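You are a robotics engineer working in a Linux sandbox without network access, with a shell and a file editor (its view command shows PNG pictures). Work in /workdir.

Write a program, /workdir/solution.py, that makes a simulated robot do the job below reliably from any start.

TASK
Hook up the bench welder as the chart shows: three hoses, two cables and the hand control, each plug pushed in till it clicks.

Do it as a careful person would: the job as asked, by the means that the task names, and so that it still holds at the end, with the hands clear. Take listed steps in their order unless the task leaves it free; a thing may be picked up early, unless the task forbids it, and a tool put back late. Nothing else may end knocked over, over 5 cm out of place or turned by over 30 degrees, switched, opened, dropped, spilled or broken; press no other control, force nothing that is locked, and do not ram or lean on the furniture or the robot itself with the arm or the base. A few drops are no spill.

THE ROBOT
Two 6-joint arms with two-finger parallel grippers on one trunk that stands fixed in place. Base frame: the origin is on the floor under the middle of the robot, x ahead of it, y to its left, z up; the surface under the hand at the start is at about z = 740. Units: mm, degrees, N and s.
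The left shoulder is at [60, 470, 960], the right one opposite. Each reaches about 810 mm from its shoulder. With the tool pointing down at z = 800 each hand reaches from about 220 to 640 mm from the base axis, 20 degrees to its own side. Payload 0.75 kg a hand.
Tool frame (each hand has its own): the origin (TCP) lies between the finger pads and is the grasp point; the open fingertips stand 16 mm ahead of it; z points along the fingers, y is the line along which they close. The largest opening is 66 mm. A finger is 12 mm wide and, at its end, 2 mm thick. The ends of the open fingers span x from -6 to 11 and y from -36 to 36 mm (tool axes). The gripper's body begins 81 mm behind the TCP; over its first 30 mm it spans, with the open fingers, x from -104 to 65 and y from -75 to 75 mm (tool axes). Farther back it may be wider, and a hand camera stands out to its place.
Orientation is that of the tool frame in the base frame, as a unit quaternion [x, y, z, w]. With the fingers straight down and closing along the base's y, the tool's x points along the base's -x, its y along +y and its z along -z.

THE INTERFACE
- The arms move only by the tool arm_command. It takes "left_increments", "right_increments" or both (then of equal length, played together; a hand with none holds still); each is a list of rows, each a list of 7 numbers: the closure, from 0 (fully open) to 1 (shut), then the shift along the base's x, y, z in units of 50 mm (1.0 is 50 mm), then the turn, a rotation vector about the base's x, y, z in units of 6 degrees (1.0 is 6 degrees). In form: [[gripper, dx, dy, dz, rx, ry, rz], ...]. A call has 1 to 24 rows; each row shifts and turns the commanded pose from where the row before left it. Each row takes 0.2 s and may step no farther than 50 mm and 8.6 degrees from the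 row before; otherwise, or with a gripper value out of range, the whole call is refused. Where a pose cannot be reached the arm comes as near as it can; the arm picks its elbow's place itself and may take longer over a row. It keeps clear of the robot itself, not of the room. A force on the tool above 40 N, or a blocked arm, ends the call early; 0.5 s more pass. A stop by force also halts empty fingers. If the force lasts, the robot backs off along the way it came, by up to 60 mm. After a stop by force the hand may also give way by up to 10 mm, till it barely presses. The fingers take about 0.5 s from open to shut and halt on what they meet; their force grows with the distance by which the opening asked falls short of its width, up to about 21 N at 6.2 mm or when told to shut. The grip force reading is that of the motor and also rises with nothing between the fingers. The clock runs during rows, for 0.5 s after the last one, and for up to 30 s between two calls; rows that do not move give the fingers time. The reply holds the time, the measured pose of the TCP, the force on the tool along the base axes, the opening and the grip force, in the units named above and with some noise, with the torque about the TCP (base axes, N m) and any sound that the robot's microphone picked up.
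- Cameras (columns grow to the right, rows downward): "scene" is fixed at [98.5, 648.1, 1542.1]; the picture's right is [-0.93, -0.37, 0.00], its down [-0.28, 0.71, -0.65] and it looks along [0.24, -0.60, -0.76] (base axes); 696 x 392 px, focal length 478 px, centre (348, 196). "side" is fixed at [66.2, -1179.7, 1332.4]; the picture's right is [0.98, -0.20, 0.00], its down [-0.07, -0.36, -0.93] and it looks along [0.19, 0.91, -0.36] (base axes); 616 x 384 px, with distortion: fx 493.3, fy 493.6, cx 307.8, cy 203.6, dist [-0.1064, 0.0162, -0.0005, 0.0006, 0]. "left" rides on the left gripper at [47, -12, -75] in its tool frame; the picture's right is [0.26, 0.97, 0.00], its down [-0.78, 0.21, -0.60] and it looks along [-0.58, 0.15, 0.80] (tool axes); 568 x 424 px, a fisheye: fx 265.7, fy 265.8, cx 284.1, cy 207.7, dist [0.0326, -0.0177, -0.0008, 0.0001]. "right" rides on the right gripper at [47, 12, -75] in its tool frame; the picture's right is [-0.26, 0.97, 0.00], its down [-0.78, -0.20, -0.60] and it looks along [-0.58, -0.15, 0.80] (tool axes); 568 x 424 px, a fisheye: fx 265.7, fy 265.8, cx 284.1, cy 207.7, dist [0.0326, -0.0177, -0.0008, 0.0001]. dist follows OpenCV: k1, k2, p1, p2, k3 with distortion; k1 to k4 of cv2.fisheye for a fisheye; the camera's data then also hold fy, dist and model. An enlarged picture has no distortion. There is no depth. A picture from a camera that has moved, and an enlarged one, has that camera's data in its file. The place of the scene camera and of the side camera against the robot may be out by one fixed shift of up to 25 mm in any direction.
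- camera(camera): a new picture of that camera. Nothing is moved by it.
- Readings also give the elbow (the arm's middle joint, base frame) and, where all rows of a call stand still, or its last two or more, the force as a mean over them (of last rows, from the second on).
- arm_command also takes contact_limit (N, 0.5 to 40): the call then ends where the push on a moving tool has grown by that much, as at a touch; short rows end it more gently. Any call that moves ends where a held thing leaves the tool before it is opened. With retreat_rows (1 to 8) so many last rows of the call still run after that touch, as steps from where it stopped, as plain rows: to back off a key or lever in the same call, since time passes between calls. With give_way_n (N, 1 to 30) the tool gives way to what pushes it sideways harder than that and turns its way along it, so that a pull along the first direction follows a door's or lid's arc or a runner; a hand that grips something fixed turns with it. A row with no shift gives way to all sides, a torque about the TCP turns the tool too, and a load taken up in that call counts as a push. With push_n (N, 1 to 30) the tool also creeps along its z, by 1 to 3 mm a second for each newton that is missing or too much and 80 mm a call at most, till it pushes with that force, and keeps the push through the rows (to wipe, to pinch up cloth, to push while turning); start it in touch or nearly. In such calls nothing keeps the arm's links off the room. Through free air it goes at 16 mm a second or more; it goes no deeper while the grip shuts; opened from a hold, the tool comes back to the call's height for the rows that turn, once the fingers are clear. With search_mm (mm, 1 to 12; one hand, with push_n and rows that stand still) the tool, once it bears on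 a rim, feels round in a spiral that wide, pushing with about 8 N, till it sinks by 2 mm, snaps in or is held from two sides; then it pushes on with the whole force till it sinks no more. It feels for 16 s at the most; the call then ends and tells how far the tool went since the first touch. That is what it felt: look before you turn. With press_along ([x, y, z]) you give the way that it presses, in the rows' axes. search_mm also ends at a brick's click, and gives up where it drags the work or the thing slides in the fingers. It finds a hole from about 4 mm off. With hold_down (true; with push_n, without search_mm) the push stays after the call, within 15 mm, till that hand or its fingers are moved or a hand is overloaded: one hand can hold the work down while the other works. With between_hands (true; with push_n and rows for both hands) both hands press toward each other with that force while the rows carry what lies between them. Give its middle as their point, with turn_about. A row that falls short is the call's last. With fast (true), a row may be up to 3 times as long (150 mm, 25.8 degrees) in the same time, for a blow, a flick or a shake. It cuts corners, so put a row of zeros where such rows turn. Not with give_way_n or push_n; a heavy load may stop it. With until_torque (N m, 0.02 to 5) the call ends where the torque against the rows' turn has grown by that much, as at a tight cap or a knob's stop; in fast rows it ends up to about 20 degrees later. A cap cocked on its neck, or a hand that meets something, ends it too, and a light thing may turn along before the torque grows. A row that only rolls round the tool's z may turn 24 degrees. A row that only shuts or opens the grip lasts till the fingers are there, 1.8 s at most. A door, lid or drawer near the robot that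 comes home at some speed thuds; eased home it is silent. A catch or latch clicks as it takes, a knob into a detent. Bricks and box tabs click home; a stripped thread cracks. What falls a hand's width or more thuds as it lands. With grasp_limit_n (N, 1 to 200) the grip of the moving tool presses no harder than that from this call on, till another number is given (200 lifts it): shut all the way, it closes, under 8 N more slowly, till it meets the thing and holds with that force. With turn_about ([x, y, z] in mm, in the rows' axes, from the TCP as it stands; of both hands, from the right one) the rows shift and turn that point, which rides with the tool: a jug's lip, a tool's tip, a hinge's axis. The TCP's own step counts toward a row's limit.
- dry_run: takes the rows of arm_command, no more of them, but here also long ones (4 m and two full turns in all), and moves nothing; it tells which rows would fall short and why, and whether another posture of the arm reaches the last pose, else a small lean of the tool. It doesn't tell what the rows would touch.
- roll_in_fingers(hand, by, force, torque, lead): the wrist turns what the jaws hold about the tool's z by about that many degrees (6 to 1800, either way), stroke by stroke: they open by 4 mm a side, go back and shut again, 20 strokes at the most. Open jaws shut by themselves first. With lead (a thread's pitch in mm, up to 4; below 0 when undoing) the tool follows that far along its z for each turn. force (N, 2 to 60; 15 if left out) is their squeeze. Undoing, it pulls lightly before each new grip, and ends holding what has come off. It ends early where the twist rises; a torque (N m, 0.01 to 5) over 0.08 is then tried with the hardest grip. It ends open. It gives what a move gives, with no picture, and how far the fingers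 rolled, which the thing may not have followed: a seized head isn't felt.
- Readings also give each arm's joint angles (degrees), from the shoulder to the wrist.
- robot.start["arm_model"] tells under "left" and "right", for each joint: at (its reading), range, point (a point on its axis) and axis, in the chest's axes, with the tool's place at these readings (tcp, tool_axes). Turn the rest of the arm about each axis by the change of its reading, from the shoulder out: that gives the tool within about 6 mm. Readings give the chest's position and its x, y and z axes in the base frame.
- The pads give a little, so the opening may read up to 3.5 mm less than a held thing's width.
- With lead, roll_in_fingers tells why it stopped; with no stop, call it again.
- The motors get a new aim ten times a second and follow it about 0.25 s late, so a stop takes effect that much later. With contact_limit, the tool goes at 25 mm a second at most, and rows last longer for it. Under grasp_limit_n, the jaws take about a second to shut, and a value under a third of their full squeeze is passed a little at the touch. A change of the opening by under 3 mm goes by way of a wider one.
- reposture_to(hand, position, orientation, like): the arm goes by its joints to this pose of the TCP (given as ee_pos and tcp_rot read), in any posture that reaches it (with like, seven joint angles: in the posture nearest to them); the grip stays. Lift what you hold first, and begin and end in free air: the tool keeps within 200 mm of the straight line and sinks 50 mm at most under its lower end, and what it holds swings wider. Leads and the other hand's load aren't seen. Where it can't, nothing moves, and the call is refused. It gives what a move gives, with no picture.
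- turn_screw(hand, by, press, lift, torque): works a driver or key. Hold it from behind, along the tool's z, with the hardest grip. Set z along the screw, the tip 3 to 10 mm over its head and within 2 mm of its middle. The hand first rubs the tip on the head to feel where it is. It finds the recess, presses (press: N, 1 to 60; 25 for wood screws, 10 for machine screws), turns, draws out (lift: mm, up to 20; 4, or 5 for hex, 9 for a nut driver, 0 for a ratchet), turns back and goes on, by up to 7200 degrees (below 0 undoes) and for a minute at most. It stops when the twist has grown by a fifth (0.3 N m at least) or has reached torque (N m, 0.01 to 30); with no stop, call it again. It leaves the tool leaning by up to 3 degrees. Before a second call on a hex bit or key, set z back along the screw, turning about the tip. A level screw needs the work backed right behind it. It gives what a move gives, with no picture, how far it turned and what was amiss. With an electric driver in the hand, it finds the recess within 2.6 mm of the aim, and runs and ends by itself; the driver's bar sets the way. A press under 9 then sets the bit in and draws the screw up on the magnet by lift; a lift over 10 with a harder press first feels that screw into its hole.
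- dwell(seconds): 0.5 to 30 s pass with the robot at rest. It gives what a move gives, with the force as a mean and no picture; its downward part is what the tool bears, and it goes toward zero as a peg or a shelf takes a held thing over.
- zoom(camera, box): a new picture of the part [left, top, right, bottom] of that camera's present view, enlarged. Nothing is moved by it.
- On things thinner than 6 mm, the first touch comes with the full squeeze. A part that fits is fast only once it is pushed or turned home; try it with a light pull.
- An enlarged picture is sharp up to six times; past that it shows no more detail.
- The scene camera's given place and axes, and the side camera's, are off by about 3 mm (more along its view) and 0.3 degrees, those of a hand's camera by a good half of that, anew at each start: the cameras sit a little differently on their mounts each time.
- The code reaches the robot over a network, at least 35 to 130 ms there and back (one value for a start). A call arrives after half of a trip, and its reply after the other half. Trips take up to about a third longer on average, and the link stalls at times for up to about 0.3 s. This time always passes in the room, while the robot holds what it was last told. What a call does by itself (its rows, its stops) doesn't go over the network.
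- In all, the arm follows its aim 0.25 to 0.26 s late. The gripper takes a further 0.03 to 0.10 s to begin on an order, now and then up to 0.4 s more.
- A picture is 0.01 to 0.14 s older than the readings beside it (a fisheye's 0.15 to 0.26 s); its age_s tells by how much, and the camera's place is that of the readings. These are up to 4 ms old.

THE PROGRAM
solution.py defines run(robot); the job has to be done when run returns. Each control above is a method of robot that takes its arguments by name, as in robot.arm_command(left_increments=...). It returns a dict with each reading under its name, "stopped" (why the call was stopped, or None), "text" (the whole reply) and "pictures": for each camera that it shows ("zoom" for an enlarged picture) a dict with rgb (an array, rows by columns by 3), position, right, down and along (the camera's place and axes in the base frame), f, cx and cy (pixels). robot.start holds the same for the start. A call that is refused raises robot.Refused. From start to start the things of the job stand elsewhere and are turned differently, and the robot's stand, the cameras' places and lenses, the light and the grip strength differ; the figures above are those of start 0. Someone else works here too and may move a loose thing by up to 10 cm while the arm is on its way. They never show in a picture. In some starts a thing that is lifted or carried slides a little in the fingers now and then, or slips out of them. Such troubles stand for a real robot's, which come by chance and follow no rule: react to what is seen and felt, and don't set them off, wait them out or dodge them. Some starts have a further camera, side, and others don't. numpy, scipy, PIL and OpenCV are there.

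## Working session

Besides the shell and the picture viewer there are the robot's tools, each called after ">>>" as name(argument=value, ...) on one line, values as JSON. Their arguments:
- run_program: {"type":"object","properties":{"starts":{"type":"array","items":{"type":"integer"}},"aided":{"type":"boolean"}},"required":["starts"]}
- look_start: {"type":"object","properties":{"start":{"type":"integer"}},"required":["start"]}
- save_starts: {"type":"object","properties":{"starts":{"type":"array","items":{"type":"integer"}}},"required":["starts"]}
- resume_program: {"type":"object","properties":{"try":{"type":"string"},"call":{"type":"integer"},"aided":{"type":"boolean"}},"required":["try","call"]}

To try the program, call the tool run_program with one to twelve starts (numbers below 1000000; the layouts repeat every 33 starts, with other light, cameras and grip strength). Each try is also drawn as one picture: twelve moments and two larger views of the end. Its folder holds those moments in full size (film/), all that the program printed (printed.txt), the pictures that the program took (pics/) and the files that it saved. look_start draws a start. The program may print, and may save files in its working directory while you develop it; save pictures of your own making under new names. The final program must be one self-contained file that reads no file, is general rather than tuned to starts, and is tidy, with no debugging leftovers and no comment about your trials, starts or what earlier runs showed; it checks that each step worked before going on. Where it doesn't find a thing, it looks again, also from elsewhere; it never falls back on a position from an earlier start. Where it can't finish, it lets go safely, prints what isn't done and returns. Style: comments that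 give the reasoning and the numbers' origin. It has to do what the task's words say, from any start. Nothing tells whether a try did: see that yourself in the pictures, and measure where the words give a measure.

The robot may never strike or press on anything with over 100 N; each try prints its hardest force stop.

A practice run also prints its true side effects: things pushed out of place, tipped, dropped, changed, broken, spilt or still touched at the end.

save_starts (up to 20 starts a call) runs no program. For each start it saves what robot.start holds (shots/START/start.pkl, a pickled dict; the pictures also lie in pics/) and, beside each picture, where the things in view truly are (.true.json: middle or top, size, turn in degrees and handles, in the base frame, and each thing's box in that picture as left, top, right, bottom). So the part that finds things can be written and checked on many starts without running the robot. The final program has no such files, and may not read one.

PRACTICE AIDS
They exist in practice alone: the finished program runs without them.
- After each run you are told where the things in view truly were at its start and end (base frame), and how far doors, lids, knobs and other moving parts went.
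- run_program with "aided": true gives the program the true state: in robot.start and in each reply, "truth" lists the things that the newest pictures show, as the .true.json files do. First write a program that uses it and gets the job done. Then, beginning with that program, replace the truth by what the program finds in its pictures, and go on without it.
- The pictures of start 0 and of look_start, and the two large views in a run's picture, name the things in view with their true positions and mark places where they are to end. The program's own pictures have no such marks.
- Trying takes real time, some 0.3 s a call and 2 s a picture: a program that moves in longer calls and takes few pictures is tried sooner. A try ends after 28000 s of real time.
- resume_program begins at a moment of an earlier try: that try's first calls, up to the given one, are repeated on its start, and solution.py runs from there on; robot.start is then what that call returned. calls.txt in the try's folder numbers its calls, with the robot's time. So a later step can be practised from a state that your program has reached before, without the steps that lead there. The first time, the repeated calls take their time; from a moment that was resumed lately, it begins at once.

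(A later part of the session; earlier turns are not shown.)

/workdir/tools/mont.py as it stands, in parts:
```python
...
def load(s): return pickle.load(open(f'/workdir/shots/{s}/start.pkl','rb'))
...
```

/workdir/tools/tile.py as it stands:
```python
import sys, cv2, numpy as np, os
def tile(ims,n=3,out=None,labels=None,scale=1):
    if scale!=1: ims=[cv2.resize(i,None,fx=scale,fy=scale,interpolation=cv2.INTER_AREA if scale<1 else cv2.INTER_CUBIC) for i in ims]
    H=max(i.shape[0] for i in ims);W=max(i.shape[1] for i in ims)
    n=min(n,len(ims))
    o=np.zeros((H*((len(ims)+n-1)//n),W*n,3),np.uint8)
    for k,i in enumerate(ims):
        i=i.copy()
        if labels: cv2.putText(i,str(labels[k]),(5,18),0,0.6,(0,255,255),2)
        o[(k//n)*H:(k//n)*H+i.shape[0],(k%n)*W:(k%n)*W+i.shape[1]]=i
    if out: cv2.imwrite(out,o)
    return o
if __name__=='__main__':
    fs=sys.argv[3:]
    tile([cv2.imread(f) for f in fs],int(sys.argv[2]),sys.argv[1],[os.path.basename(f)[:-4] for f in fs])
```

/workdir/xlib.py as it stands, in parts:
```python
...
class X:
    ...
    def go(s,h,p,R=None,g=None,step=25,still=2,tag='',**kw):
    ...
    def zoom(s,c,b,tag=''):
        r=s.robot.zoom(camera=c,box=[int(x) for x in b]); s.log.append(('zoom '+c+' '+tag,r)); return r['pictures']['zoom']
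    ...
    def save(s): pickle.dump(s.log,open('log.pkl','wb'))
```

>>> run_program(starts=[0])

```text
start 0: the program ran to its end; ended at 14 s after 21 calls; force stops 0; side effects: none; picture: runs/005_start0/film.png
truly, at the start (base frame, mm): blue hose middle [330.0, 251.0, 744.0]; blue plug middle [395.0, 331.0, 748.0], turned -78.0 degrees; blue plug middle [422.0, 204.0, 748.0], turned -78.0 degrees; red hose middle [271.0, 234.0, 744.0]; red plug middle [356.0, 385.0, 748.0], turned -76.0 degrees; red plug middle [416.0, 140.0, 748.0], turned -76.0 degrees; green hose middle [314.0, -14.0, 744.0]; green plug middle [392.0, 41.0, 747.0], turned -91.0 degrees; green plug middle [391.0, -72.0, 747.0], turned -91.0 degrees; black cable middle [239.0, -51.0, 744.0]; black plug middle [336.0, 83.0, 751.0], turned -80.0 degrees; black plug middle [374.0, -145.0, 751.0], turned -80.0 degrees; yellow cable middle [299.0, -366.0, 745.0]; yellow plug middle [360.0, -278.0, 751.0], turned -75.0 degrees; yellow plug middle [396.0, -411.0, 751.0], turned -75.0 degrees; grey lead middle [252.0, -236.0, 745.0]
truly, at the end (base frame, mm): blue hose middle [330.0, 251.0, 744.0]; blue plug middle [395.0, 331.0, 748.0], turned -78.0 degrees; blue plug middle [422.0, 204.0, 748.0], turned -78.0 degrees; red hose middle [271.0, 234.0, 744.0]; red plug middle [356.0, 385.0, 748.0], turned -76.0 degrees; red plug middle [416.0, 140.0, 748.0], turned -76.0 degrees; green hose middle [314.0, -14.0, 744.0]; green plug middle [392.0, 41.0, 747.0], turned -91.0 degrees; green plug middle [391.0, -72.0, 747.0], turned -91.0 degrees; black cable middle [239.0, -51.0, 744.0]; black plug middle [336.0, 83.0, 751.0], turned -80.0 degrees; black plug middle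 [374.0, -145.0, 751.0], turned -80.0 degrees; yellow cable middle [299.0, -366.0, 745.0]; yellow plug middle [360.0, -278.0, 751.0], turned -75.0 degrees; yellow plug middle [396.0, -411.0, 751.0], turned -75.0 degrees; grey lead middle [252.0, -236.0, 745.0]
 left t 2.6 p [298.2 330.4 955.4] err [-1.8  0.4  5.4] rerr [-0.06 -0.03 -0.15] F [ 3.46 -5.15  0.26] q [ 55.1 -27.6   0.  149.1 -56.   44.3  91.9] op 66.3 0.1 None {}
 right t 4.9 p [ 298.4 -161.1  952.8] err [-1.6 -1.1  2.8] rerr [ 0.48 -0.19 -0.13] F [0.67 1.47 4.11] q [52.2  8.7  0.  99.7  0.2 71.2 42.3] op 66.0 0.0 None {}
 right t 7.1 p [ 330.5 -154.5  854.4] err [ 0.5 -1.5  4.4] rerr [0.56 0.05 0.  ] F [0.69 0.36 3.51] q [ 56.   14.8   0.  115.2 -23.2  37.7  63. ] op 66.0 0.0 None {}
 right t 9.3 p [ 330.8 -152.4  814. ] err [0.8 0.6 4. ] rerr [0.7  0.07 0.6 ] F [1.39 1.52 3.22] q [ 65.5  22.3   0.  127.8 -90.5  35.  135.9] op 66.0 0.1 None {}
 right t 10.8 p [ 352.  -152.8  782.2] err [-3.  -4.8  2.2] rerr [-0.11 -0.    0.76] F [-3.65 -5.04  3.92] q [ 62.3  29.1   0.  124.9 -98.6  34.1 141.9] op 66.0 0.1 None {}
 right t 12.5 p [ 352.4 -151.9  782.1] err [-2.6 -3.9  2.1] rerr [-0.12  0.1   0.76] F [-3.55 -5.35  3.71] q [ 62.2  29.2   0.  124.7 -98.4  34.  141.7] op 40.1 0.2 None {}
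 right t 14.0 p [ 353.5 -151.5  781.9] err [-1.5 -3.5  1.9] rerr [ 0.15 -0.08  0.74] F [-1.93 -2.92  2.99] q [ 62.1  29.2   0.  124.7 -99.1  33.9 142.5] op 0.0 16.2 None {}
```

```bash
cd /workdir; d=$(ls -d runs/* | tail -1); cat $d/printed.txt | cut -c1-260; python3 tools/tile.py v/a.png 4 $(ls $d/pics/*.png | grep -v 000_)
```

```text
 left t 2.6 p [298.2 330.4 955.4] err [-1.8  0.4  5.4] rerr [-0.06 -0.03 -0.15] F [ 3.46 -5.15  0.26] q [ 55.1 -27.6   0.  149.1 -56.   44.3  91.9] op 66.3 0.1 None {}
 right t 4.9 p [ 298.4 -161.1  952.8] err [-1.6 -1.1  2.8] rerr [ 0.48 -0.19 -0.13] F [0.67 1.47 4.11] q [52.2  8.7  0.  99.7  0.2 71.2 42.3] op 66.0 0.0 None {}
 right t 7.1 p [ 330.5 -154.5  854.4] err [ 0.5 -1.5  4.4] rerr [0.56 0.05 0.  ] F [0.69 0.36 3.51] q [ 56.   14.8   0.  115.2 -23.2  37.7  63. ] op 66.0 0.0 None {}
 right t 9.3 p [ 330.8 -152.4  814. ] err [0.8 0.6 4. ] rerr [0.7  0.07 0.6 ] F [1.39 1.52 3.22] q [ 65.5  22.3   0.  127.8 -90.5  35.  135.9] op 66.0 0.1 None {}
 right t 10.8 p [ 352.  -152.8  782.2] err [-3.  -4.8  2.2] rerr [-0.11 -0.    0.76] F [-3.65 -5.04  3.92] q [ 62.3  29.1   0.  124.9 -98.6  34.1 141.9] op 66.0 0.1 None {}
 right t 12.5 p [ 352.4 -151.9  782.1] err [-2.6 -3.9  2.1] rerr [-0.12  0.1   0.76] F [-3.55 -5.35  3.71] q [ 62.2  29.2   0.  124.7 -98.4  34.  141.7] op 40.1 0.2 None {}
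 right t 14.0 p [ 353.5 -151.5  781.9] err [-1.5 -3.5  1.9] rerr [ 0.15 -0.08  0.74] F [-1.93 -2.92  2.99] q [ 62.1  29.2   0.  124.7 -99.1  33.9 142.5] op 0.0 16.2 None {}
```

View /workdir/v/a.png

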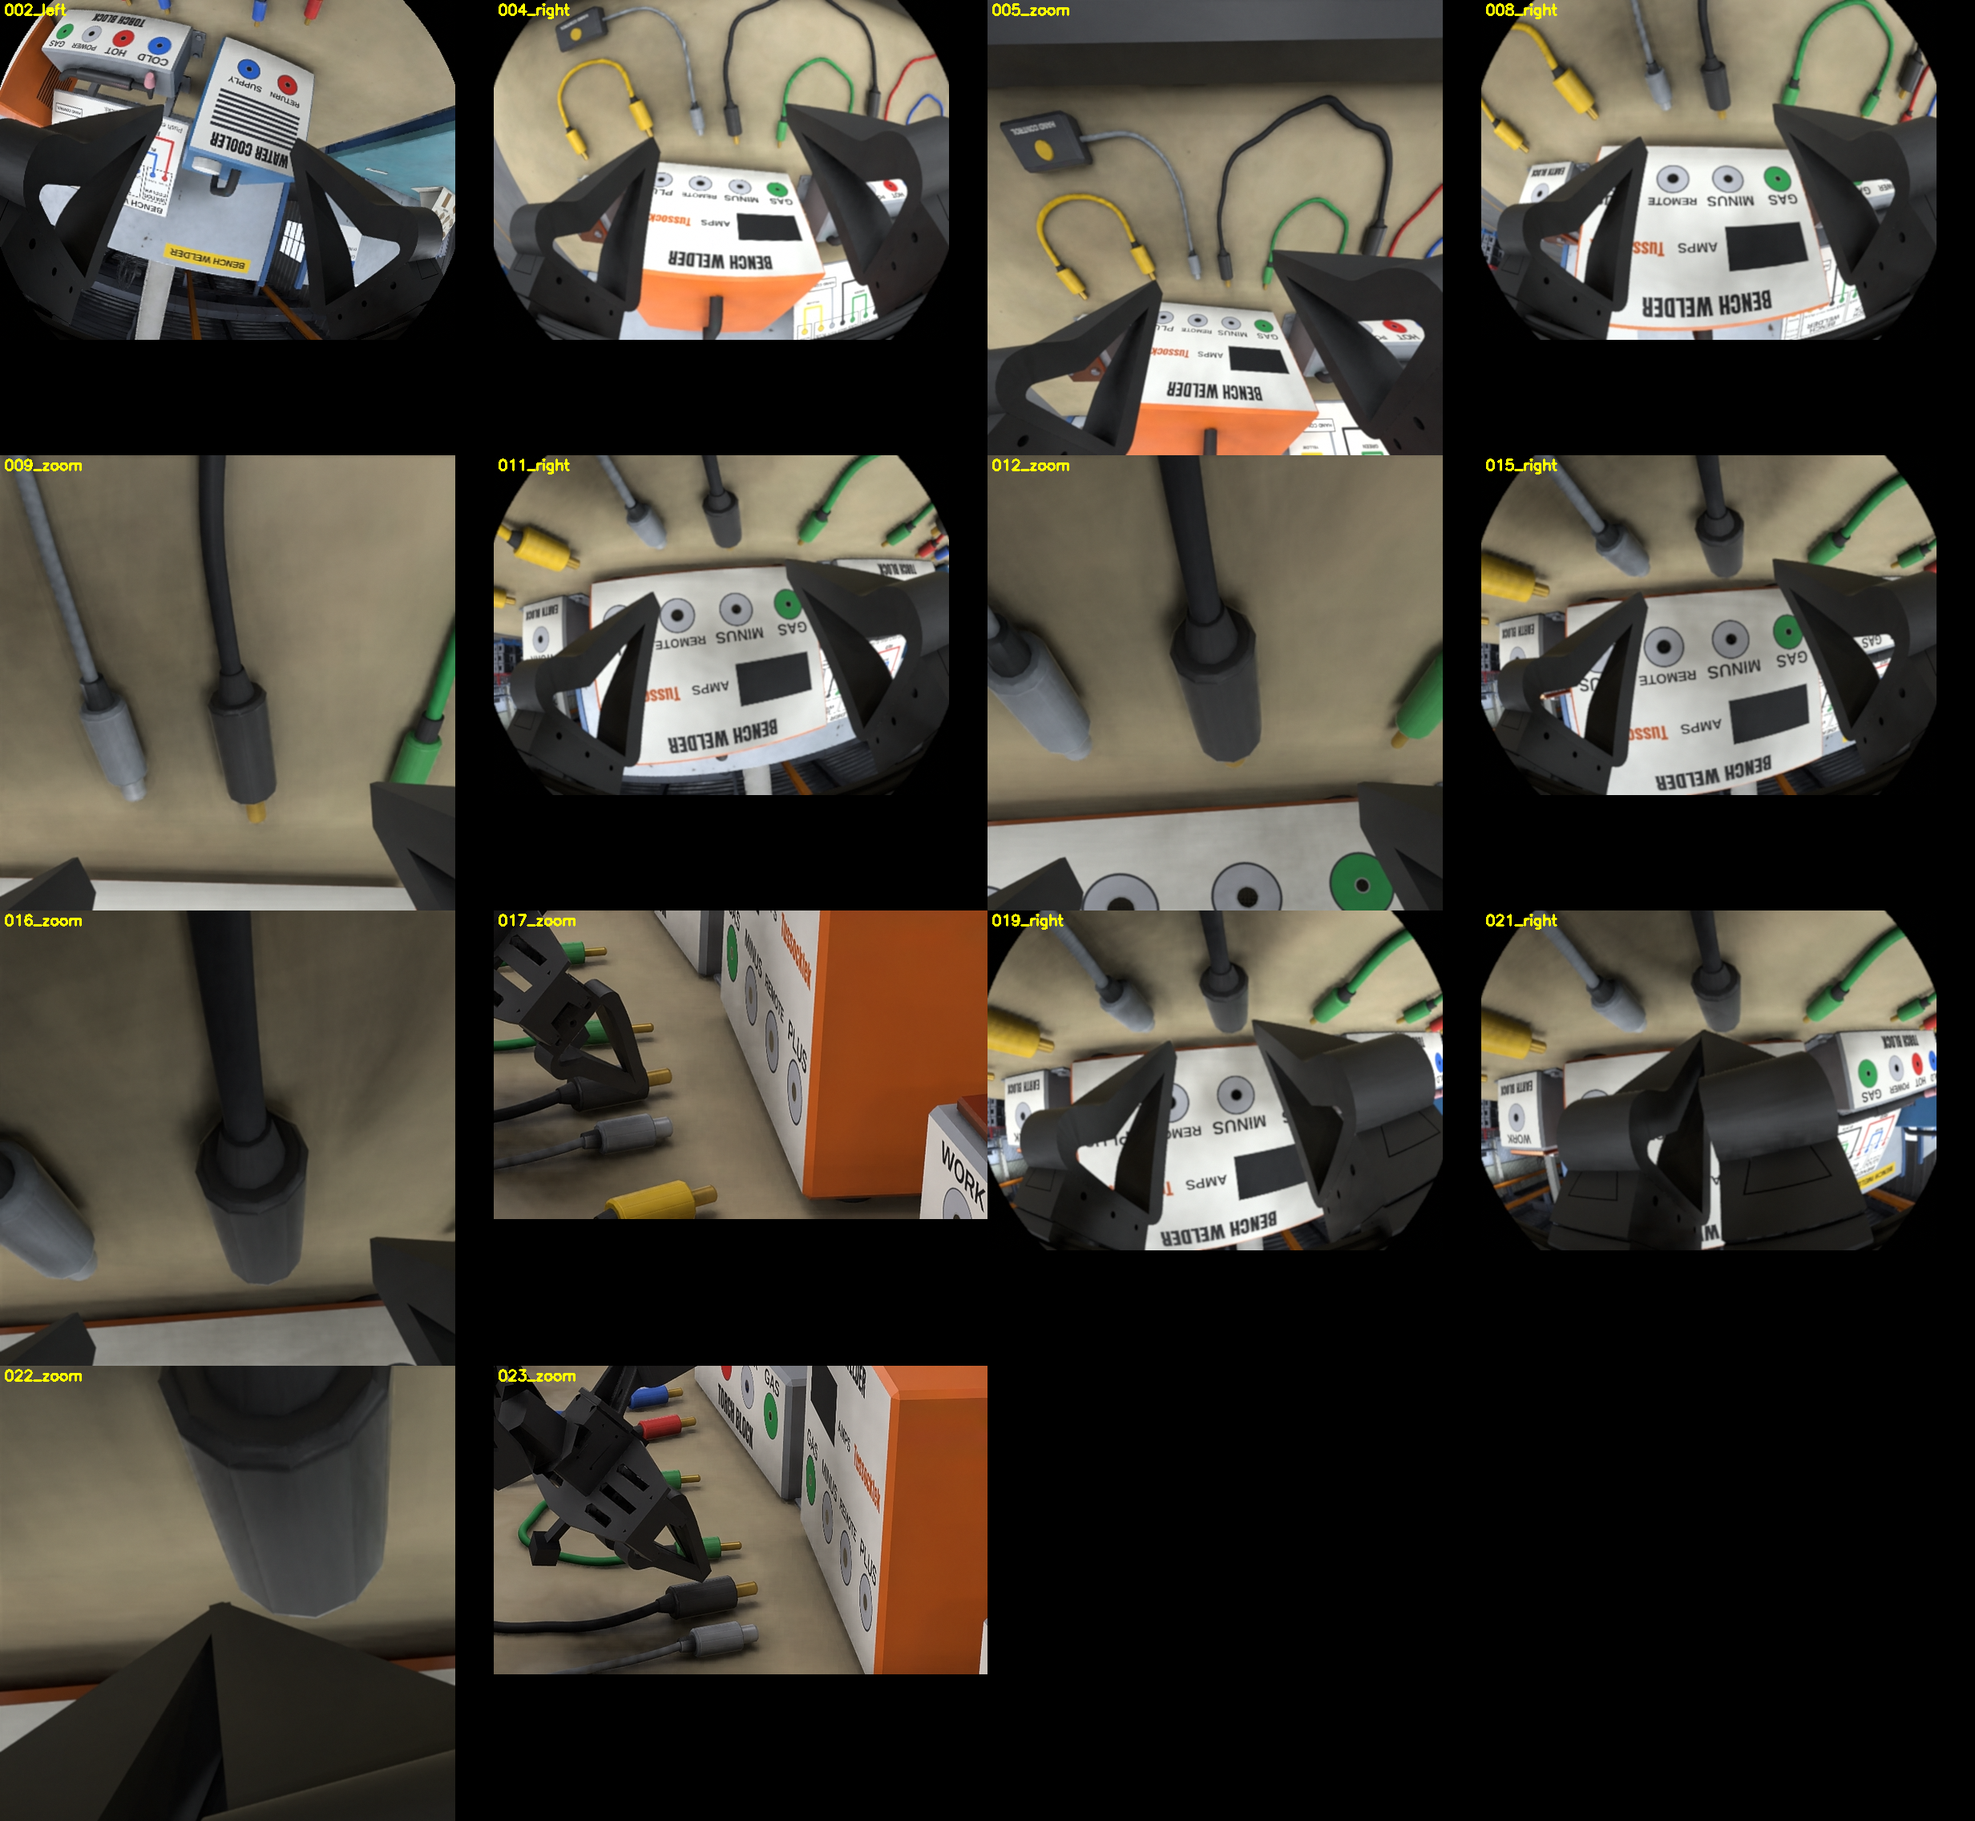

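```bash
cd /workdir; cat > tools/kin.py <<'E'
import numpy as np, pickle
from scipy.spatial.transform import Rotation as Rot
np.set_printoptions(precision=2,suppress=True,linewidth=200)
def R_of(yaw,pitch,roll=0):
    R0=np.array([[-1,0,0],[0,1,0],[0,0,-1.]])
    return Rot.from_euler('z',yaw,degrees=True).as_matrix()@Rot.from_euler('x',roll,degrees=True).as_matrix()@Rot.from_euler('y',-pitch,degrees=True).as_matrix()@R0
J=[0,1,3,4,5,6]
class Kin:
    def __init__(s,st,h):
        m=st['arm_model'][h]; s.at=np.array(m['at'])[J]; s.pt=np.array(m['point'])[J]+[0,0,960]; s.ax=np.array(m['axis'])[J]; s.ax/=np.linalg.norm(s.ax,axis=1)[:,None]
        s.tcp=np.array(m['tcp'])+[0,0,960]; s.R=Rot.from_matrix(np.array(m['tool_axes']).T).as_matrix(); s.rng=np.array(m['range'])[J]
    def fk(s,q,jac=False):
        R=np.eye(3); t=np.zeros(3); A=[];P=[]
        for a,p,d in zip(s.ax,s.pt,np.radians(q-s.at)):
            A.append(R@a);P.append(R@p+t)
            Ri=Rot.from_rotvec(a*d).as_matrix()
            t=R@(p-Ri@p)+t; R=R@Ri
        p=R@s.tcp+t
        if jac: 
            A=np.array(A);P=np.array(P)
            return p,R@s.R,A,P
        return p,R@s.R
    def ik(s,p,R,q):
        q=np.array(q,float)
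        for i in range(100):
            pp,RR,A,P=s.fk(q,True)
            Jm=np.r_[np.cross(A,pp-P).T,200*A.T]
            e=np.r_[p-pp,200*Rot.from_matrix(R@RR.T).as_rotvec()]
            if np.linalg.norm(e)<1e-3:break
            d=np.degrees(np.linalg.solve(Jm.T@Jm+1*np.eye(6),Jm.T@e)); q+=d*min(1,20/abs(d).max())
        return q,np.linalg.norm(e)
if __name__=='__main__':
    st=pickle.load(open('/workdir/shots/0/start.pkl','rb'))
    for h in('left','right'):
        k=Kin(st,h); p,R,A,P=k.fk(np.zeros(6),True); print(h,p,R,A,P,sep='\n')
    L=pickle.load(open('/workdir/runs/005_start0/log.pkl','rb'))
    k=Kin(st,'right')
    for t,r in L:
        if 'right_ee_pos' in r:
            p,R=k.fk(np.array(r['right_joint angles'])[J]); print(p-r['right_ee_pos'],Rot.from_matrix(R@Rot.from_quat(r['right_tcp_rot']).as_matrix().T).as_rotvec(degrees=True))
E
python3 tools/kin.py
```

```text
left
[ 119.47  469.91 1759.77]
[[ 1.  0. -0.]
 [-0.  1. -0.]
 [ 0.  0.  1.]]
[[ 0.  0. -1.]
 [ 0.  1.  0.]
 [ 0.  1. -0.]
 [-0.  0. -1.]
 [-0.  1.  0.]
 [-0.  0. -1.]]
[[  60.    470.    912.  ]
 [  60.    470.    960.  ]
 [ 119.52  470.   1260.04]
 [ 119.55  469.96 1460.1 ]
 [ 119.56  470.   1560.06]
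 [ 119.58  470.   1664.87]]
right
[ 119.47 -469.96 1759.76]
[[ 1. -0. -0.]
 [ 0.  1. -0.]
 [ 0.  0.  1.]]
[[ 0.  0.  1.]
 [-0.  1.  0.]
 [-0.  1. -0.]
 [-0. -0.  1.]
 [-0.  1. -0.]
 [-0. -0.  1.]]
[[  60.   -470.    911.9 ]
 [  60.   -470.    960.  ]
 [ 119.52 -470.01 1260.05]
 [ 119.57 -470.02 1460.06]
 [ 119.55 -470.05 1560.04]
 [ 119.54 -469.97 1664.75]]
[-0.26  0.03  0.32] [-0.05 -0.08  0.05]
[-0.26  0.06  0.32] [ 0.01 -0.05  0.04]
[ 0.3  -0.07  0.36] [-0.03  0.05 -0.08]
[ 0.29 -0.07  0.08] [-0.01 -0.08 -0.02]
[-0.29 -0.35 -0.34] [-0.13  0.02  0.06]
[-0.12  0.49  0.12] [-0.04 -0.05  0.03]
[ 0.22 -0.08 -0.1 ] [-0.01 -0.06 -0.06]
[-0.17  0.34  0.5 ] [ 0.16  0.04 -0.03]
```

```bash
cd /workdir; cat > tools/kin2.py <<'E'
import numpy as np, pickle
from scipy.spatial.transform import Rotation as Rot
from kin import R_of
def Rz(a): a=np.radians(a);c,s=np.cos(a),np.sin(a);return np.array([[c,-s,0],[s,c,0],[0,0,1]])
def Ry(a): a=np.radians(a);c,s=np.cos(a),np.sin(a);return np.array([[c,0,s],[0,1,0],[-s,0,c]])
def ik(h,p,R,br=1):
    s=-1 if h=='left' else 1
    w=np.array(p)-199.7*R[:,2]-[60,-s*470,960]
    a=np.degrees(np.arctan2(w[1],w[0])); r=np.hypot(w[0],w[1]); d=np.hypot(r,w[2])
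    L1=np.hypot(59.5,300);L2=300;b=np.degrees(np.arctan2(59.5,300))
    if d>L1+L2: return np.full(6,np.nan)
    q3=np.degrees(np.arccos((d*d-L1*L1-L2*L2)/(2*L1*L2)))+b
    q2=np.degrees(np.arctan2(r,w[2]))-np.degrees(np.arccos((d*d+L1*L1-L2*L2)/(2*L1*d)))-b
    M=(Rz(a)@Ry(q2+q3)).T@R
    q5=br*np.degrees(np.arccos(M[2,2])); q4=np.degrees(np.arctan2(br*M[1,2],br*M[0,2])); q6=np.degrees(np.arctan2(br*M[2,1],-br*M[2,0]))
    return np.array([s*a,q2,q3,s*q4,q5,s*q6])
def fk(h,q):
    s=-1 if h=='left' else 1
    R=Rz(s*q[0]);p=np.array([60,-s*470,960.]);A=[np.array([0,0,s*1.])];P=[p.copy()]
    A.append(R[:,1]);P.append(p.copy());R=R@Ry(q[1]);p=p+R@[59.5,0,300]
    A.append(R[:,1]);P.append(p.copy());R=R@Ry(q[2]);p=p+R@[0,0,300]
    A.append(s*R[:,2]);P.append(p.copy());R=R@Rz(s*q[3])
    A.append(R[:,1]);P.append(p.copy());R=R@Ry(q[4])
    A.append(s*R[:,2]);P.append(p.copy());R=R@Rz(s*q[5])
    return p+199.7*R[:,2],R,np.array(A),np.array(P)
if __name__=='__main__':
    np.set_printoptions(precision=0,suppress=True,linewidth=220)
    print(ik('right',[352,-152.8,782.2],R_of(10.7,45)), ik('left',[298.2,330.4,955.4],R_of(0,45)))
    for x,z in((330,760),(420,760),(500,760),(470,800),(560,800)):
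      for y in (550,470,400,300,200,100,0,-50):
        print(x,y,z,*[ik('left',[x,y,z],R_of(yaw,40),-1) for yaw in(-35,0,35)])
E
cd tools; python3 kin2.py
```

```text
[ 62.  29. 125. -99.  34. 142.] [ 55. -27. 149. -56.  44.  92.]
330 550 760 [-43.  24. 147. -89. -39.  14.] [-29.  23. 159. -28. -42.  -1.] [ -2.  23. 158.  32. -41.   1.]
330 470 760 [-24.  23. 155. -61. -39.   2.] [ -0.  24. 163.   0. -46.   0.] [ 24.  23. 155.  61. -39.  -2.]
330 400 760 [ -1.  23. 158. -35. -41.  -1.] [ 26.  23. 160.  25. -42.   2.] [ 41.  24. 148.  86. -39. -13.]
330 300 760 [ 30.  23. 153.  -5. -37.   0.] [ 50.  24. 147.  59. -35. -11.] [ 56.  28. 132. 112. -44. -29.]
330 200 760 [ 50.  26. 140.  22. -27.  -8.] [ 62.  29. 130.  89. -35. -34.] [ 64.  36. 113. 128. -53. -40.]
330 100 760 [ 61.  32. 122.  56. -20. -34.] [ 69.  37. 109. 111. -40. -54.] [ 70.  47.  88. 137. -65. -50.]
330 0 760 [ 67.  41. 100.  99. -20. -74.] [ 73.  49.  82. 126. -50. -70.] [ 73.  64.  51. 142. -82. -61.]
330 -50 760 [ 70.  47.  87. 117. -24. -91.] [ 75.  57.  65. 132. -57. -78.] [nan nan nan nan nan nan]
420 550 760 [-31.  29. 132. -91. -36.  32.] [-19.  25. 143. -26. -29.   8.] [ -1.  26. 141.  46. -29. -15.]
420 470 760 [-16.  26. 138. -69. -32.  22.] [ -0.  25. 145.   0. -30.   0.] [ 16.  26. 138.  69. -32. -22.]
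420 400 760 [ -1.  26. 141. -49. -30.  16.] [ 17.  25. 143.  23. -29.  -7.] [ 29.  28. 133.  89. -35. -31.]
420 300 760 [ 21.  27. 137. -22. -25.  10.] [ 36.  28. 134.  57. -27. -24.] [ 44.  33. 119. 111. -43. -42.]
420 200 760 [ 38.  30. 126.   6. -17.  -4.] [ 49.  33. 119.  89. -29. -47.] [ 53.  41. 101. 126. -52. -52.]
420 100 760 [ 49.  37. 110.  57. -11. -45.] [ 58.  42.  98. 113. -36. -67.] [ 60.  52.  75. 135. -65. -61.]
420 0 760 [  57.   46.   88.  117.  -16. -101.] [ 64.  54.  71. 129. -48. -83.] [ 65.  77.  24. 141. -88. -76.]
420 -50 760 [  60.   53.   74.  133.  -22. -116.] [ 66.  64.  50. 135. -56. -91.] [nan nan nan nan nan nan]
500 550 760 [ -25.   35.  116. -100.  -34.   50.] [-14.  30. 126. -31. -18.  18.] [ -1.  32. 123.  66. -23. -37.]
500 470 760 [-12.  32. 122. -84. -28.  43.] [ -0.  30. 129.   0. -18.   0.] [ 12.  32. 122.  84. -28. -43.]
500 400 760 [ -1.  32. 123. -68. -24.  38.] [ 13.  30. 127.  27. -18. -16.] [ 23.  34. 117.  98. -34. -49.]
500 300 760 [ 16.  33. 120. -47. -17.  31.] [ 29.  33. 119.  66. -20. -42.] [ 36.  39. 104. 115. -42. -57.]
500 200 760 [ 30.  37. 111. -22.  -8.  18.] [ 41.  39. 105.  98. -25. -65.] [ 46.  48.  86. 127. -53. -64.]
500 100 760 [  42.   43.   95.  111.   -4. -106.] [ 50.  48.  85. 120. -35. -83.] [ 53.  61.  57. 136. -68. -73.]
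500 0 760 [  50.   54.   73.  147.  -17. -137.] [ 56.  63.  53. 135. -49. -98.] [nan nan nan nan nan nan]
500 -50 760 [  53.   61.   56.  153.  -26. -142.] [nan nan nan nan nan nan] [nan nan nan nan nan nan]
470 550 800 [ -27.   25.  123. -105.  -36.   53.] [-16.  20. 133. -40. -16.  26.] [ -1.  21. 131.  73. -22. -44.]
470 470 800 [-14.  22. 129. -90. -29.  49.] [ -0.  19. 136.   0. -15.   0.] [ 14.  22. 129.  90. -29. -49.]
470 400 800 [ -1.  21. 131. -75. -23.  45.] [ 14.  20. 134.  35. -16. -23.] [ 25.  25. 124. 103. -35. -53.]
470 300 800 [ 18.  23. 128. -52. -14.  37.] [ 31.  24. 125.  76. -20. -51.] [ 39.  31. 111. 118. -45. -58.]
470 200 800 [ 33.  27. 118. -16.  -5.  14.] [ 44.  31. 111. 104. -27. -70.] [ 48.  39.  93. 129. -55. -64.]
470 100 800 [  44.   35.  102.  120.   -7. -113.] [ 53.  40.  91. 122. -37. -83.] [ 56.  53.  66. 136. -69. -71.]
470 0 800 [  52.   46.   80.  144.  -19. -132.] [ 59.  55.  62. 134. -51. -95.] [nan nan nan nan nan nan]
470 -50 800 [  56.   53.   65.  150.  -27. -137.] [  62.   67.   36.  140.  -62. -104.] [nan nan nan nan nan nan]
560 550 800 [ -21.   35.  102. -116.  -36.   72.] [-12.  29. 113. -74.  -8.  65.] [ -1.  31. 110. 101. -22. -74.]
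560 470 800 [ -11.   32.  108. -108.  -29.   72.] [ -0.  28. 116.   0.  -4.   0.] [ 11.  32. 108. 108. -29. -72.]
560 400 800 [  -1.   31.  110. -101.  -22.   74.] [ 11.  29. 114.  69.  -7. -61.] [ 20.  34. 103. 115. -35. -72.]
560 300 800 [  14.   33.  107. -100.  -14.   84.] [ 25.  33. 106. 102. -16. -84.] [ 32.  40.  91. 125. -46. -74.]
560 200 800 [  26.   37.   98. -135.   -8.  129.] [ 36.  39.  93. 120. -26. -94.] [ 41.  50.  72. 133. -58. -78.]
560 100 800 [  37.   45.   82.  175.  -13. -173.] [  45.   50.   71.  133.  -38. -102.] [ 48.  68.  34. 139. -76. -87.]
560 0 800 [  45.   57.   56.  166.  -28. -160.] [  52.   71.   28.  144.  -59. -115.] [nan nan nan nan nan nan]
560 -50 800 [  49.   69.   32.  167.  -40. -159.] [nan nan nan nan nan nan] [nan nan nan nan nan nan]
```

```bash
cd /workdir; sed -n '/^def Rz/,/^if __name__/p' tools/kin2.py | sed '$d' >> xlib.py
cat >> xlib.py <<'E'
def q7(q): return [float(q[0]),float(q[1]),0.,float(q[2]),float(q[3]),float(q[4]),float(q[5])]
def repo(x,h,p,R):
    r=x.robot.reposture_to(hand=h,position=[float(v) for v in p],orientation=[float(v) for v in Rot.from_matrix(R).as_quat()],like=q7(ik(h,p,R,-1)))
    print(r['text']); x.last=r; x.log.append(('repo',r)); x.cmd[h]=(np.array(p,float),R)
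E
cat xlib.py - > solution.py <<'E'
def run(robot):
    x=X(robot); rng=np.random.default_rng(1)
    repo(x,'left',[300,380,960],R_of(0,40))
    repo(x,'right',[300,-380,960],R_of(0,40))
    for h,s in (('left',1),('right',-1)):
        ys=np.linspace(470,30,14) if s==1 else np.linspace(-420,30,14)
        for k,y in enumerate(ys):
            p=[rng.uniform(300,370),y,rng.uniform(810,870)]; R=R_of(rng.uniform(-20,15)*s,rng.uniform(33,48),rng.uniform(-10,10))
            x.go(h,p,R); x.zoom(h,[164,30,404,230])
        x.go(h,[300,s*380,960],R_of(0,40))
    x.save()
E
```

```text
(no output)
```

>>> run_program(starts=[0,5,14], aided=true)

```text
start 0: the program ran to its end; ended at 64 s after 60 calls; force stops 0; side effects: none; picture: runs/006_start0/film.png
truly, at the start (base frame, mm): blue hose middle [330.0, 251.0, 744.0]; blue plug middle [395.0, 331.0, 748.0], turned -78.0 degrees; blue plug middle [422.0, 204.0, 748.0], turned -78.0 degrees; red hose middle [271.0, 234.0, 744.0]; red plug middle [356.0, 385.0, 748.0], turned -76.0 degrees; red plug middle [416.0, 140.0, 748.0], turned -76.0 degrees; green hose middle [314.0, -14.0, 744.0]; green plug middle [392.0, 41.0, 747.0], turned -91.0 degrees; green plug middle [391.0, -72.0, 747.0], turned -91.0 degrees; black cable middle [239.0, -51.0, 744.0]; black plug middle [336.0, 83.0, 751.0], turned -80.0 degrees; black plug middle [374.0, -145.0, 751.0], turned -80.0 degrees; yellow cable middle [299.0, -366.0, 745.0]; yellow plug middle [360.0, -278.0, 751.0], turned -75.0 degrees; yellow plug middle [396.0, -411.0, 751.0], turned -75.0 degrees; grey lead middle [252.0, -236.0, 745.0]
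truly, at the end (base frame, mm): blue hose middle [330.0, 251.0, 744.0]; blue plug middle [395.0, 331.0, 748.0], turned -78.0 degrees; blue plug middle [422.0, 204.0, 748.0], turned -78.0 degrees; red hose middle [271.0, 234.0, 744.0]; red plug middle [356.0, 385.0, 748.0], turned -76.0 degrees; red plug middle [416.0, 140.0, 748.0], turned -76.0 degrees; green hose middle [314.0, -14.0, 744.0]; green plug middle [392.0, 41.0, 747.0], turned -91.0 degrees; green plug middle [391.0, -72.0, 747.0], turned -91.0 degrees; black cable middle [239.0, -51.0, 744.0]; black plug middle [336.0, 83.0, 751.0], turned -80.0 degrees; black plug middle [374.0, -145.0, 751.0], turned -80.0 degrees; yellow cable middle [299.0, -366.0, 745.0]; yellow plug middle [360.0, -278.0, 751.0], turned -75.0 degrees; yellow plug middle [396.0, -411.0, 751.0], turned -75.0 degrees; grey lead middle [252.0, -236.0, 745.0]
-8.4   0.  163.1  72.6 -23.7 -37.3] op 66.0 0.1 None {}
 right t 38.8 p [ 302.1 -386.1  849.9] err [ 0.39 -0.72 -0.51] rerr [0.11 0.56 0.24] F [2.85 0.02 1.26] q [ 43.4  -7.8   0.  164.3  73.4 -33.3 -21.8] op 66.0 0.0 None {}
 right t 40.5 p [ 341.2 -354.5  821.8] err [-5.02 -3.73 -2.93] rerr [-0.43  0.5  -0.12] F [-4.92 -2.98  1.4 ] q [ 34.6   3.    0.  152.8  69.6 -20.1 -30.2] op 66.0 0.0 None {}
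 right t 42.3 p [ 303.4 -317.   855.2] err [-0.99 -0.85 -4.33] rerr [-0.33  0.68 -0.04] F [ 5.13  4.97 -3.56] q [ 47.5  -7.6   0.  155.1  92.6 -22.4 -67.3] op 66.0 0.1 None {}
 right t 44.0 p [ 342.7 -283.2  816.4] err [-5.69 -1.66 -4.31] rerr [-0.42  0.85  0.21] F [-3.69 -4.08  1.79] q [ 47.3   9.8   0.  140.5 105.1 -24.8 -72.1] op 66.0 0.0 None {}
 right t 45.7 p [ 328.  -247.9  815. ] err [-1.48 -0.98 -1.36] rerr [ 0.22  0.47 -0.17] F [1.06 0.91 3.39] q [ 56.1  12.6   0.  140.7  91.6 -29.6 -38.8] op 66.0 0.0 None {}
 right t 47.2 p [ 343.6 -218.4  830.4] err [-2.17 -6.09 -5.47] rerr [-0.4   0.79 -0.2 ] F [-2.43 -5.97  2.76] q [ 60.1  16.1   0.  131.3 104.6 -38.6 -42.8] op 66.0 0.0 None {}
 right t 49.3 p [ 322.7 -180.7  838.2] err [-1.23 -3.01 -4.42] rerr [-0.52  0.68 -0.67] F [1.62 3.1  0.13] q [ 66.6  16.3   0.  133.   91.8 -39.2 -51.3] op 66.0 0.0 None {}
 right t 50.8 p [ 313.5 -150.4  809.4] err [-4.48 -7.32 -4.99] rerr [-1.05  0.33 -0.21] F [-2.64 -5.58  4.06] q [ 67.4  21.8   0.  129.7  88.  -34.  -39.1] op 66.0 0.0 None {}
 right t 52.3 p [ 306.3 -112.5  827.5] err [-2.71 -4.04 -5.07] rerr [-0.67  0.49  0.16] F [-2.   -6.97  2.38] q [ 72.2  24.3   0.  116.8 113.4 -43.1 -61. ] op 66.0 0.1 None {}
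 right t 54.0 p [338.3 -78.2 855.3] err [-2.76 -4.35 -5.08] rerr [-0.69  0.5   0.32] F [-3.6  -8.65  1.54] q [ 69.1  29.    0.   98.1 132.1 -53.9 -76.8] op 66.0 0.1 None {}
 right t 55.9 p [325.3 -42.8 813.1] err [-0.44 -3.57 -3.48] rerr [-0.22  0.29 -0.63] F [0.15 0.58 3.87] q [ 70.5  33.9   0.   98.8 126.9 -42.4 -84.1] op 66.0 0.0 None {}
 right t 58.0 p [320.2  -9.5 836.7] err [-1.71 -4.88 -7.9 ] rerr [-1.14  0.31  0.01] F [ -1.99 -10.42   2.24] q [ 75.9  42.4   0.   80.5 128.8 -64.2 -61.9] op 66.0 0.1 None {}
 right t 59.5 p [350.9  26.6 836.8] err [-2.25 -3.4  -9.02] rerr [-0.73  0.5   0.08] F [ -3.36 -13.04   2.14] q [ 73.3  52.1   0.   60.3 134.1 -71.3 -78.1] op 66.0 0.0 None {}
 right t 64.2 p [ 297.9 -382.2  957.2] err [-2.1 -2.2 -2.8] rerr [-0.39  0.74 -0.26] F [3.49 4.66 2.03] q [  38.8  -36.3    0.   151.   141.1  -40.  -116.3] op 66.0 0.0 None {}

start 5: the program ran to its end; ended at 68 s after 60 calls; force stops 0; side effects: none; picture: runs/006_start5/film.png
truly, at the start (base frame, mm): blue hose middle [370.0, 260.0, 744.0]; blue plug middle [457.0, 315.0, 748.0], turned -98.0 degrees; blue plug middle [440.0, 186.0, 748.0], turned -97.0 degrees; red hose middle [381.0, 224.0, 744.0]; red plug middle [479.0, 365.0, 748.0], turned -81.0 degrees; red plug middle [516.0, 115.0, 748.0], turned -82.0 degrees; green hose middle [384.0, -74.0, 744.0]; green plug middle [445.0, 0.0, 747.0], turned -76.0 degrees; green plug middle [472.0, -110.0, 747.0], turned -76.0 degrees; black cable middle [336.0, -67.0, 744.0]; black plug middle [457.0, 45.0, 751.0], turned -92.0 degrees; black plug middle [450.0, -186.0, 751.0], turned -92.0 degrees; yellow cable middle [376.0, -422.0, 745.0]; yellow plug middle [432.0, -331.0, 751.0], turned -72.0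 degrees; yellow plug middle [475.0, -462.0, 751.0], turned -72.0 degrees; grey lead middle [361.0, -235.0, 745.0]
truly, at the end (base frame, mm): blue hose middle [370.0, 260.0, 744.0]; blue plug middle [457.0, 315.0, 748.0], turned -98.0 degrees; blue plug middle [440.0, 186.0, 748.0], turned -97.0 degrees; red hose middle [381.0, 224.0, 744.0]; red plug middle [479.0, 365.0, 748.0], turned -81.0 degrees; red plug middle [516.0, 115.0, 748.0], turned -82.0 degrees; green hose middle [384.0, -74.0, 744.0]; green plug middle [445.0, 0.0, 747.0], turned -76.0 degrees; green plug middle [472.0, -110.0, 747.0], turned -76.0 degrees; black cable middle [336.0, -67.0, 744.0]; black plug middle [457.0, 45.0, 751.0], turned -92.0 degrees; black plug middle [450.0, -186.0, 751.0], turned -92.0 degrees; yellow cable middle [376.0, -422.0, 745.0]; yellow plug middle [432.0, -331.0, 751.0], turned -72.0 degrees; yellow plug middle [475.0, -462.0, 751.0], turned -72.0 degrees; grey lead middle [361.0, -235.0, 745.0]
-8.2   0.  162.7  73.3 -23.8 -38. ] op 66.0 0.1 None {}
 right t 40.8 p [ 302.1 -385.3  849. ] err [ 0.39  0.08 -1.41] rerr [ 0.46  0.14 -0.13] F [1.66 0.61 3.15] q [ 43.9  -7.2   0.  164.4  72.6 -34.  -19.9] op 66.0 0.0 None {}
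 right t 42.6 p [ 342.4 -352.8  821.8] err [-3.82 -2.03 -2.93] rerr [-0.43  0.5  -0.12] F [-4.97 -3.07  1.69] q [ 34.7   3.2   0.  152.4  70.4 -20.  -30.8] op 66.0 0.2 None {}
 right t 44.6 p [ 303.4 -316.4  854.1] err [-0.99 -0.25 -5.43] rerr [-0.5   0.87  0.03] F [ 5.89  4.48 -3.73] q [ 47.4  -7.4   0.  155.   92.4 -22.3 -67.2] op 66.0 0.0 None {}
 right t 46.5 p [ 343.9 -285.5  816.3] err [-4.49 -3.96 -4.41] rerr [-0.24  0.6   0.04] F [-4.03 -4.51  2.02] q [ 46.9   9.7   0.  140.8 104.2 -24.6 -71.2] op 66.0 0.0 None {}
 right t 48.3 p [ 328.5 -248.8  813.4] err [-0.98 -1.88 -2.96] rerr [0.14 0.57 0.05] F [-0.23 -1.12  3.52] q [ 55.9  12.9   0.  140.8  90.8 -29.4 -38.2] op 66.0 0.1 None {}
 right t 49.9 p [ 343.4 -216.8  830.5] err [-2.37 -4.49 -5.37] rerr [-0.66  0.55  0.06] F [-2.56 -5.58  2.62] q [ 60.5  16.3   0.  131.3 104.3 -38.9 -42.5] op 66.0 0.1 None {}
 right t 52.2 p [ 322.8 -178.5  839.9] err [-1.13 -0.81 -2.72] rerr [-0.09  0.23 -0.35] F [0.67 2.11 2.16] q [ 66.8  16.2   0.  132.9  91.3 -39.3 -50.9] op 66.0 0.1 None {}
 right t 53.9 p [ 316.8 -148.4  810.4] err [-1.18 -5.32 -3.99] rerr [-1.05  0.33 -0.21] F [-2.6 -5.5  3.2] q [ 67.   21.9   0.  129.   88.8 -33.7 -40.3] op 66.0 0.0 None {}
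 right t 55.5 p [ 306.7 -112.6  826.5] err [-2.31 -4.14 -6.07] rerr [-0.43  0.5  -0.11] F [-1.97 -6.65  2.66] q [ 72.1  24.5   0.  116.8 113.1 -43.  -60.3] op 66.0 0.0 None {}
 right t 57.3 p [337.3 -77.  853.3] err [-3.76 -3.15 -7.08] rerr [-0.71  0.61  0.07] F [-2.79 -8.65  1.82] q [ 69.2  29.3   0.   97.9 132.3 -53.8 -76.6] op 66.0 0.0 None {}
 right t 59.3 p [324.5 -41.7 813.3] err [-1.24 -2.47 -3.28] rerr [-0.25  0.18 -0.52] F [0.28 1.67 3.47] q [ 70.7  34.    0.   98.6 126.9 -42.5 -84.1] op 66.0 0.0 None {}
 right t 61.6 p [320.7 -10.7 837.2] err [-1.21 -6.08 -7.4 ] rerr [-0.85  0.53  0.01] F [ -2.07 -10.2    2.44] q [ 75.7  42.1   0.   80.9 129.  -63.8 -61.8] op 66.0 0.0 None {}
 right t 63.1 p [350.8  26.7 837.6] err [-2.35 -3.3  -8.22] rerr [-0.9   0.48 -0.12] F [ -3.53 -12.31   2.13] q [ 73.3  52.1   0.   60.2 134.1 -71.6 -78.1] op 66.0 0.1 None {}
 right t 67.9 p [ 296.8 -381.7  956.5] err [-3.2 -1.7 -3.5] rerr [-0.47  0.59 -0.05] F [3.44 4.37 1.61] q [  39.1  -36.5    0.   151.2  140.9  -39.9 -116.2] op 66.0 0.1 None {}

start 14: the program ran to its end; ended at 62 s after 60 calls; force stops 0; side effects: none; picture: runs/006_start14/film.png
truly, at the start (base frame, mm): blue hose middle [345.0, 208.0, 746.0]; blue plug middle [431.0, 267.0, 748.0], turned -93.0 degrees; blue plug middle [419.0, 141.0, 748.0], turned -91.0 degrees; red hose middle [358.0, 208.0, 744.0]; red plug middle [470.0, 339.0, 748.0], turned -85.0 degrees; red plug middle [484.0, 89.0, 748.0], turned -89.0 degrees; green hose middle [285.0, -37.0, 747.0]; green plug middle [376.0, -7.0, 748.0], turned -108.0 degrees; green plug middle [342.0, -113.0, 747.0], turned -107.0 degrees; black cable middle [330.0, -72.0, 747.0]; black plug middle [455.0, 34.0, 751.0], turned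 -95.0 degrees; black plug middle [438.0, -197.0, 751.0], turned -95.0 degrees; yellow cable middle [339.0, -355.0, 745.0]; yellow plug middle [441.0, -322.0, 751.0], turned -112.0 degrees; yellow plug middle [389.0, -450.0, 751.0], turned -112.0 degrees; grey lead middle [319.0, -266.0, 745.0]
truly, at the end (base frame, mm): blue hose middle [345.0, 208.0, 746.0]; blue plug middle [431.0, 267.0, 748.0], turned -93.0 degrees; blue plug middle [419.0, 141.0, 748.0], turned -91.0 degrees; red hose middle [358.0, 208.0, 744.0]; red plug middle [470.0, 339.0, 748.0], turned -85.0 degrees; red plug middle [484.0, 89.0, 748.0], turned -89.0 degrees; green hose middle [285.0, -37.0, 747.0]; green plug middle [376.0, -7.0, 748.0], turned -108.0 degrees; green plug middle [342.0, -113.0, 747.0], turned -107.0 degrees; black cable middle [330.0, -72.0, 747.0]; black plug middle [455.0, 34.0, 751.0], turned -95.0 degrees; black plug middle [438.0, -197.0, 751.0], turned -95.0 degrees; yellow cable middle [339.0, -355.0, 745.0]; yellow plug middle [441.0, -322.0, 751.0], turned -112.0 degrees; yellow plug middle [389.0, -450.0, 751.0], turned -112.0 degrees; grey lead middle [319.0, -266.0, 745.0]
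 0.  162.9  73.4 -24.  -37.5] op 66.0 0.1 None {}
 right t 36.8 p [ 302.4 -384.7  849.6] err [ 0.69  0.68 -0.81] rerr [-0.03  0.17  0.16] F [ 1.76 -0.24  3.59] q [ 44.   -7.2   0.  164.1  73.3 -34.  -21. ] op 66.0 0.0 None {}
 right t 38.5 p [ 342.  -353.4  821.3] err [-4.22 -2.63 -3.43] rerr [-0.27  0.69  0.18] F [-4.79 -3.3   1.33] q [ 34.4   3.2   0.  152.6  69.  -19.8 -29.9] op 66.0 0.1 None {}
 right t 40.3 p [ 304.2 -316.5  855.3] err [-0.19 -0.35 -4.23] rerr [-0.43  0.88 -0.19] F [ 5.77  4.95 -3.49] q [ 47.5  -7.5   0.  154.7  93.5 -22.4 -68.1] op 66.0 0.1 None {}
 right t 41.9 p [ 343.1 -284.7  817.8] err [-5.29 -3.16 -2.91] rerr [-0.14  0.74 -0.3 ] F [-3.57 -5.07  2.1 ] q [ 47.    9.4   0.  140.7 105.4 -24.7 -72.2] op 66.0 0.0 None {}
 right t 43.6 p [ 328.9 -248.1  815. ] err [-0.58 -1.18 -1.36] rerr [0.03 0.47 0.  ] F [1.3  1.28 3.27] q [ 55.9  12.7   0.  140.7  91.2 -29.5 -38.6] op 66.0 0.0 None {}
 right t 45.0 p [ 342.1 -217.6  829.5] err [-3.67 -5.29 -6.37] rerr [-0.71  0.67 -0.08] F [-2.71 -5.96  2.49] q [ 60.6  16.3   0.  131.4 104.4 -38.9 -42.4] op 66.0 0.1 None {}
 right t 47.1 p [ 322.7 -180.7  837.2] err [-1.23 -3.01 -5.42] rerr [-0.4   0.55 -0.61] F [ 2.03  4.88 -1.93] q [ 66.6  16.5   0.  133.1  91.4 -39.3 -50.8] op 66.0 0.1 None {}
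 right t 48.5 p [ 316.7 -148.4  811. ] err [-1.28 -5.32 -3.39] rerr [-1.01  0.34 -0.32] F [-2.53 -6.02  3.7 ] q [ 67.1  21.8   0.  128.9  89.2 -33.8 -40.7] op 66.0 0.1 None {}
 right t 50.0 p [ 307.2 -112.8  827.4] err [-1.81 -4.34 -5.17] rerr [-0.77  0.49  0.12] F [-1.99 -7.43  2.67] q [ 72.1  24.4   0.  116.8 113.3 -43.  -61.1] op 66.0 0.0 None {}
 right t 51.6 p [337.5 -78.1 853.3] err [-3.56 -4.25 -7.08] rerr [-0.86  0.51  0.14] F [-3.26 -8.66  2.09] q [ 69.2  29.2   0.   98.1 132.1 -53.9 -76.5] op 66.0 0.0 None {}
 right t 53.5 p [325.2 -42.3 811.9] err [-0.54 -3.07 -4.68] rerr [-0.42  0.15 -0.7 ] F [0.4  0.32 3.39] q [ 70.6  34.2   0.   98.6 126.7 -42.5 -83.9] op 66.0 0.0 None {}
 right t 55.5 p [321.1 -10.2 836.3] err [-0.81 -5.58 -8.3 ] rerr [-1.2   0.32 -0.14] F [ -2.27 -10.74   2.41] q [ 75.8  42.4   0.   80.5 128.8 -64.2 -61.7] op 66.0 0.1 None {}
 right t 57.0 p [352.8  24.8 836.6] err [-0.35 -5.2  -9.22] rerr [-1.04  0.24 -0.16] F [ -3.73 -13.18   1.9 ] q [ 73.1  52.1   0.   60.6 133.8 -71.5 -78. ] op 66.0 0.1 None {}
 right t 61.6 p [ 297.1 -381.   955.9] err [-2.9 -1.  -4.1] rerr [-0.32  0.48 -0.12] F [4.36 4.51 1.66] q [  39.3  -36.3    0.   151.3  140.5  -39.7 -115.4] op 66.0 0.1 None {}
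```

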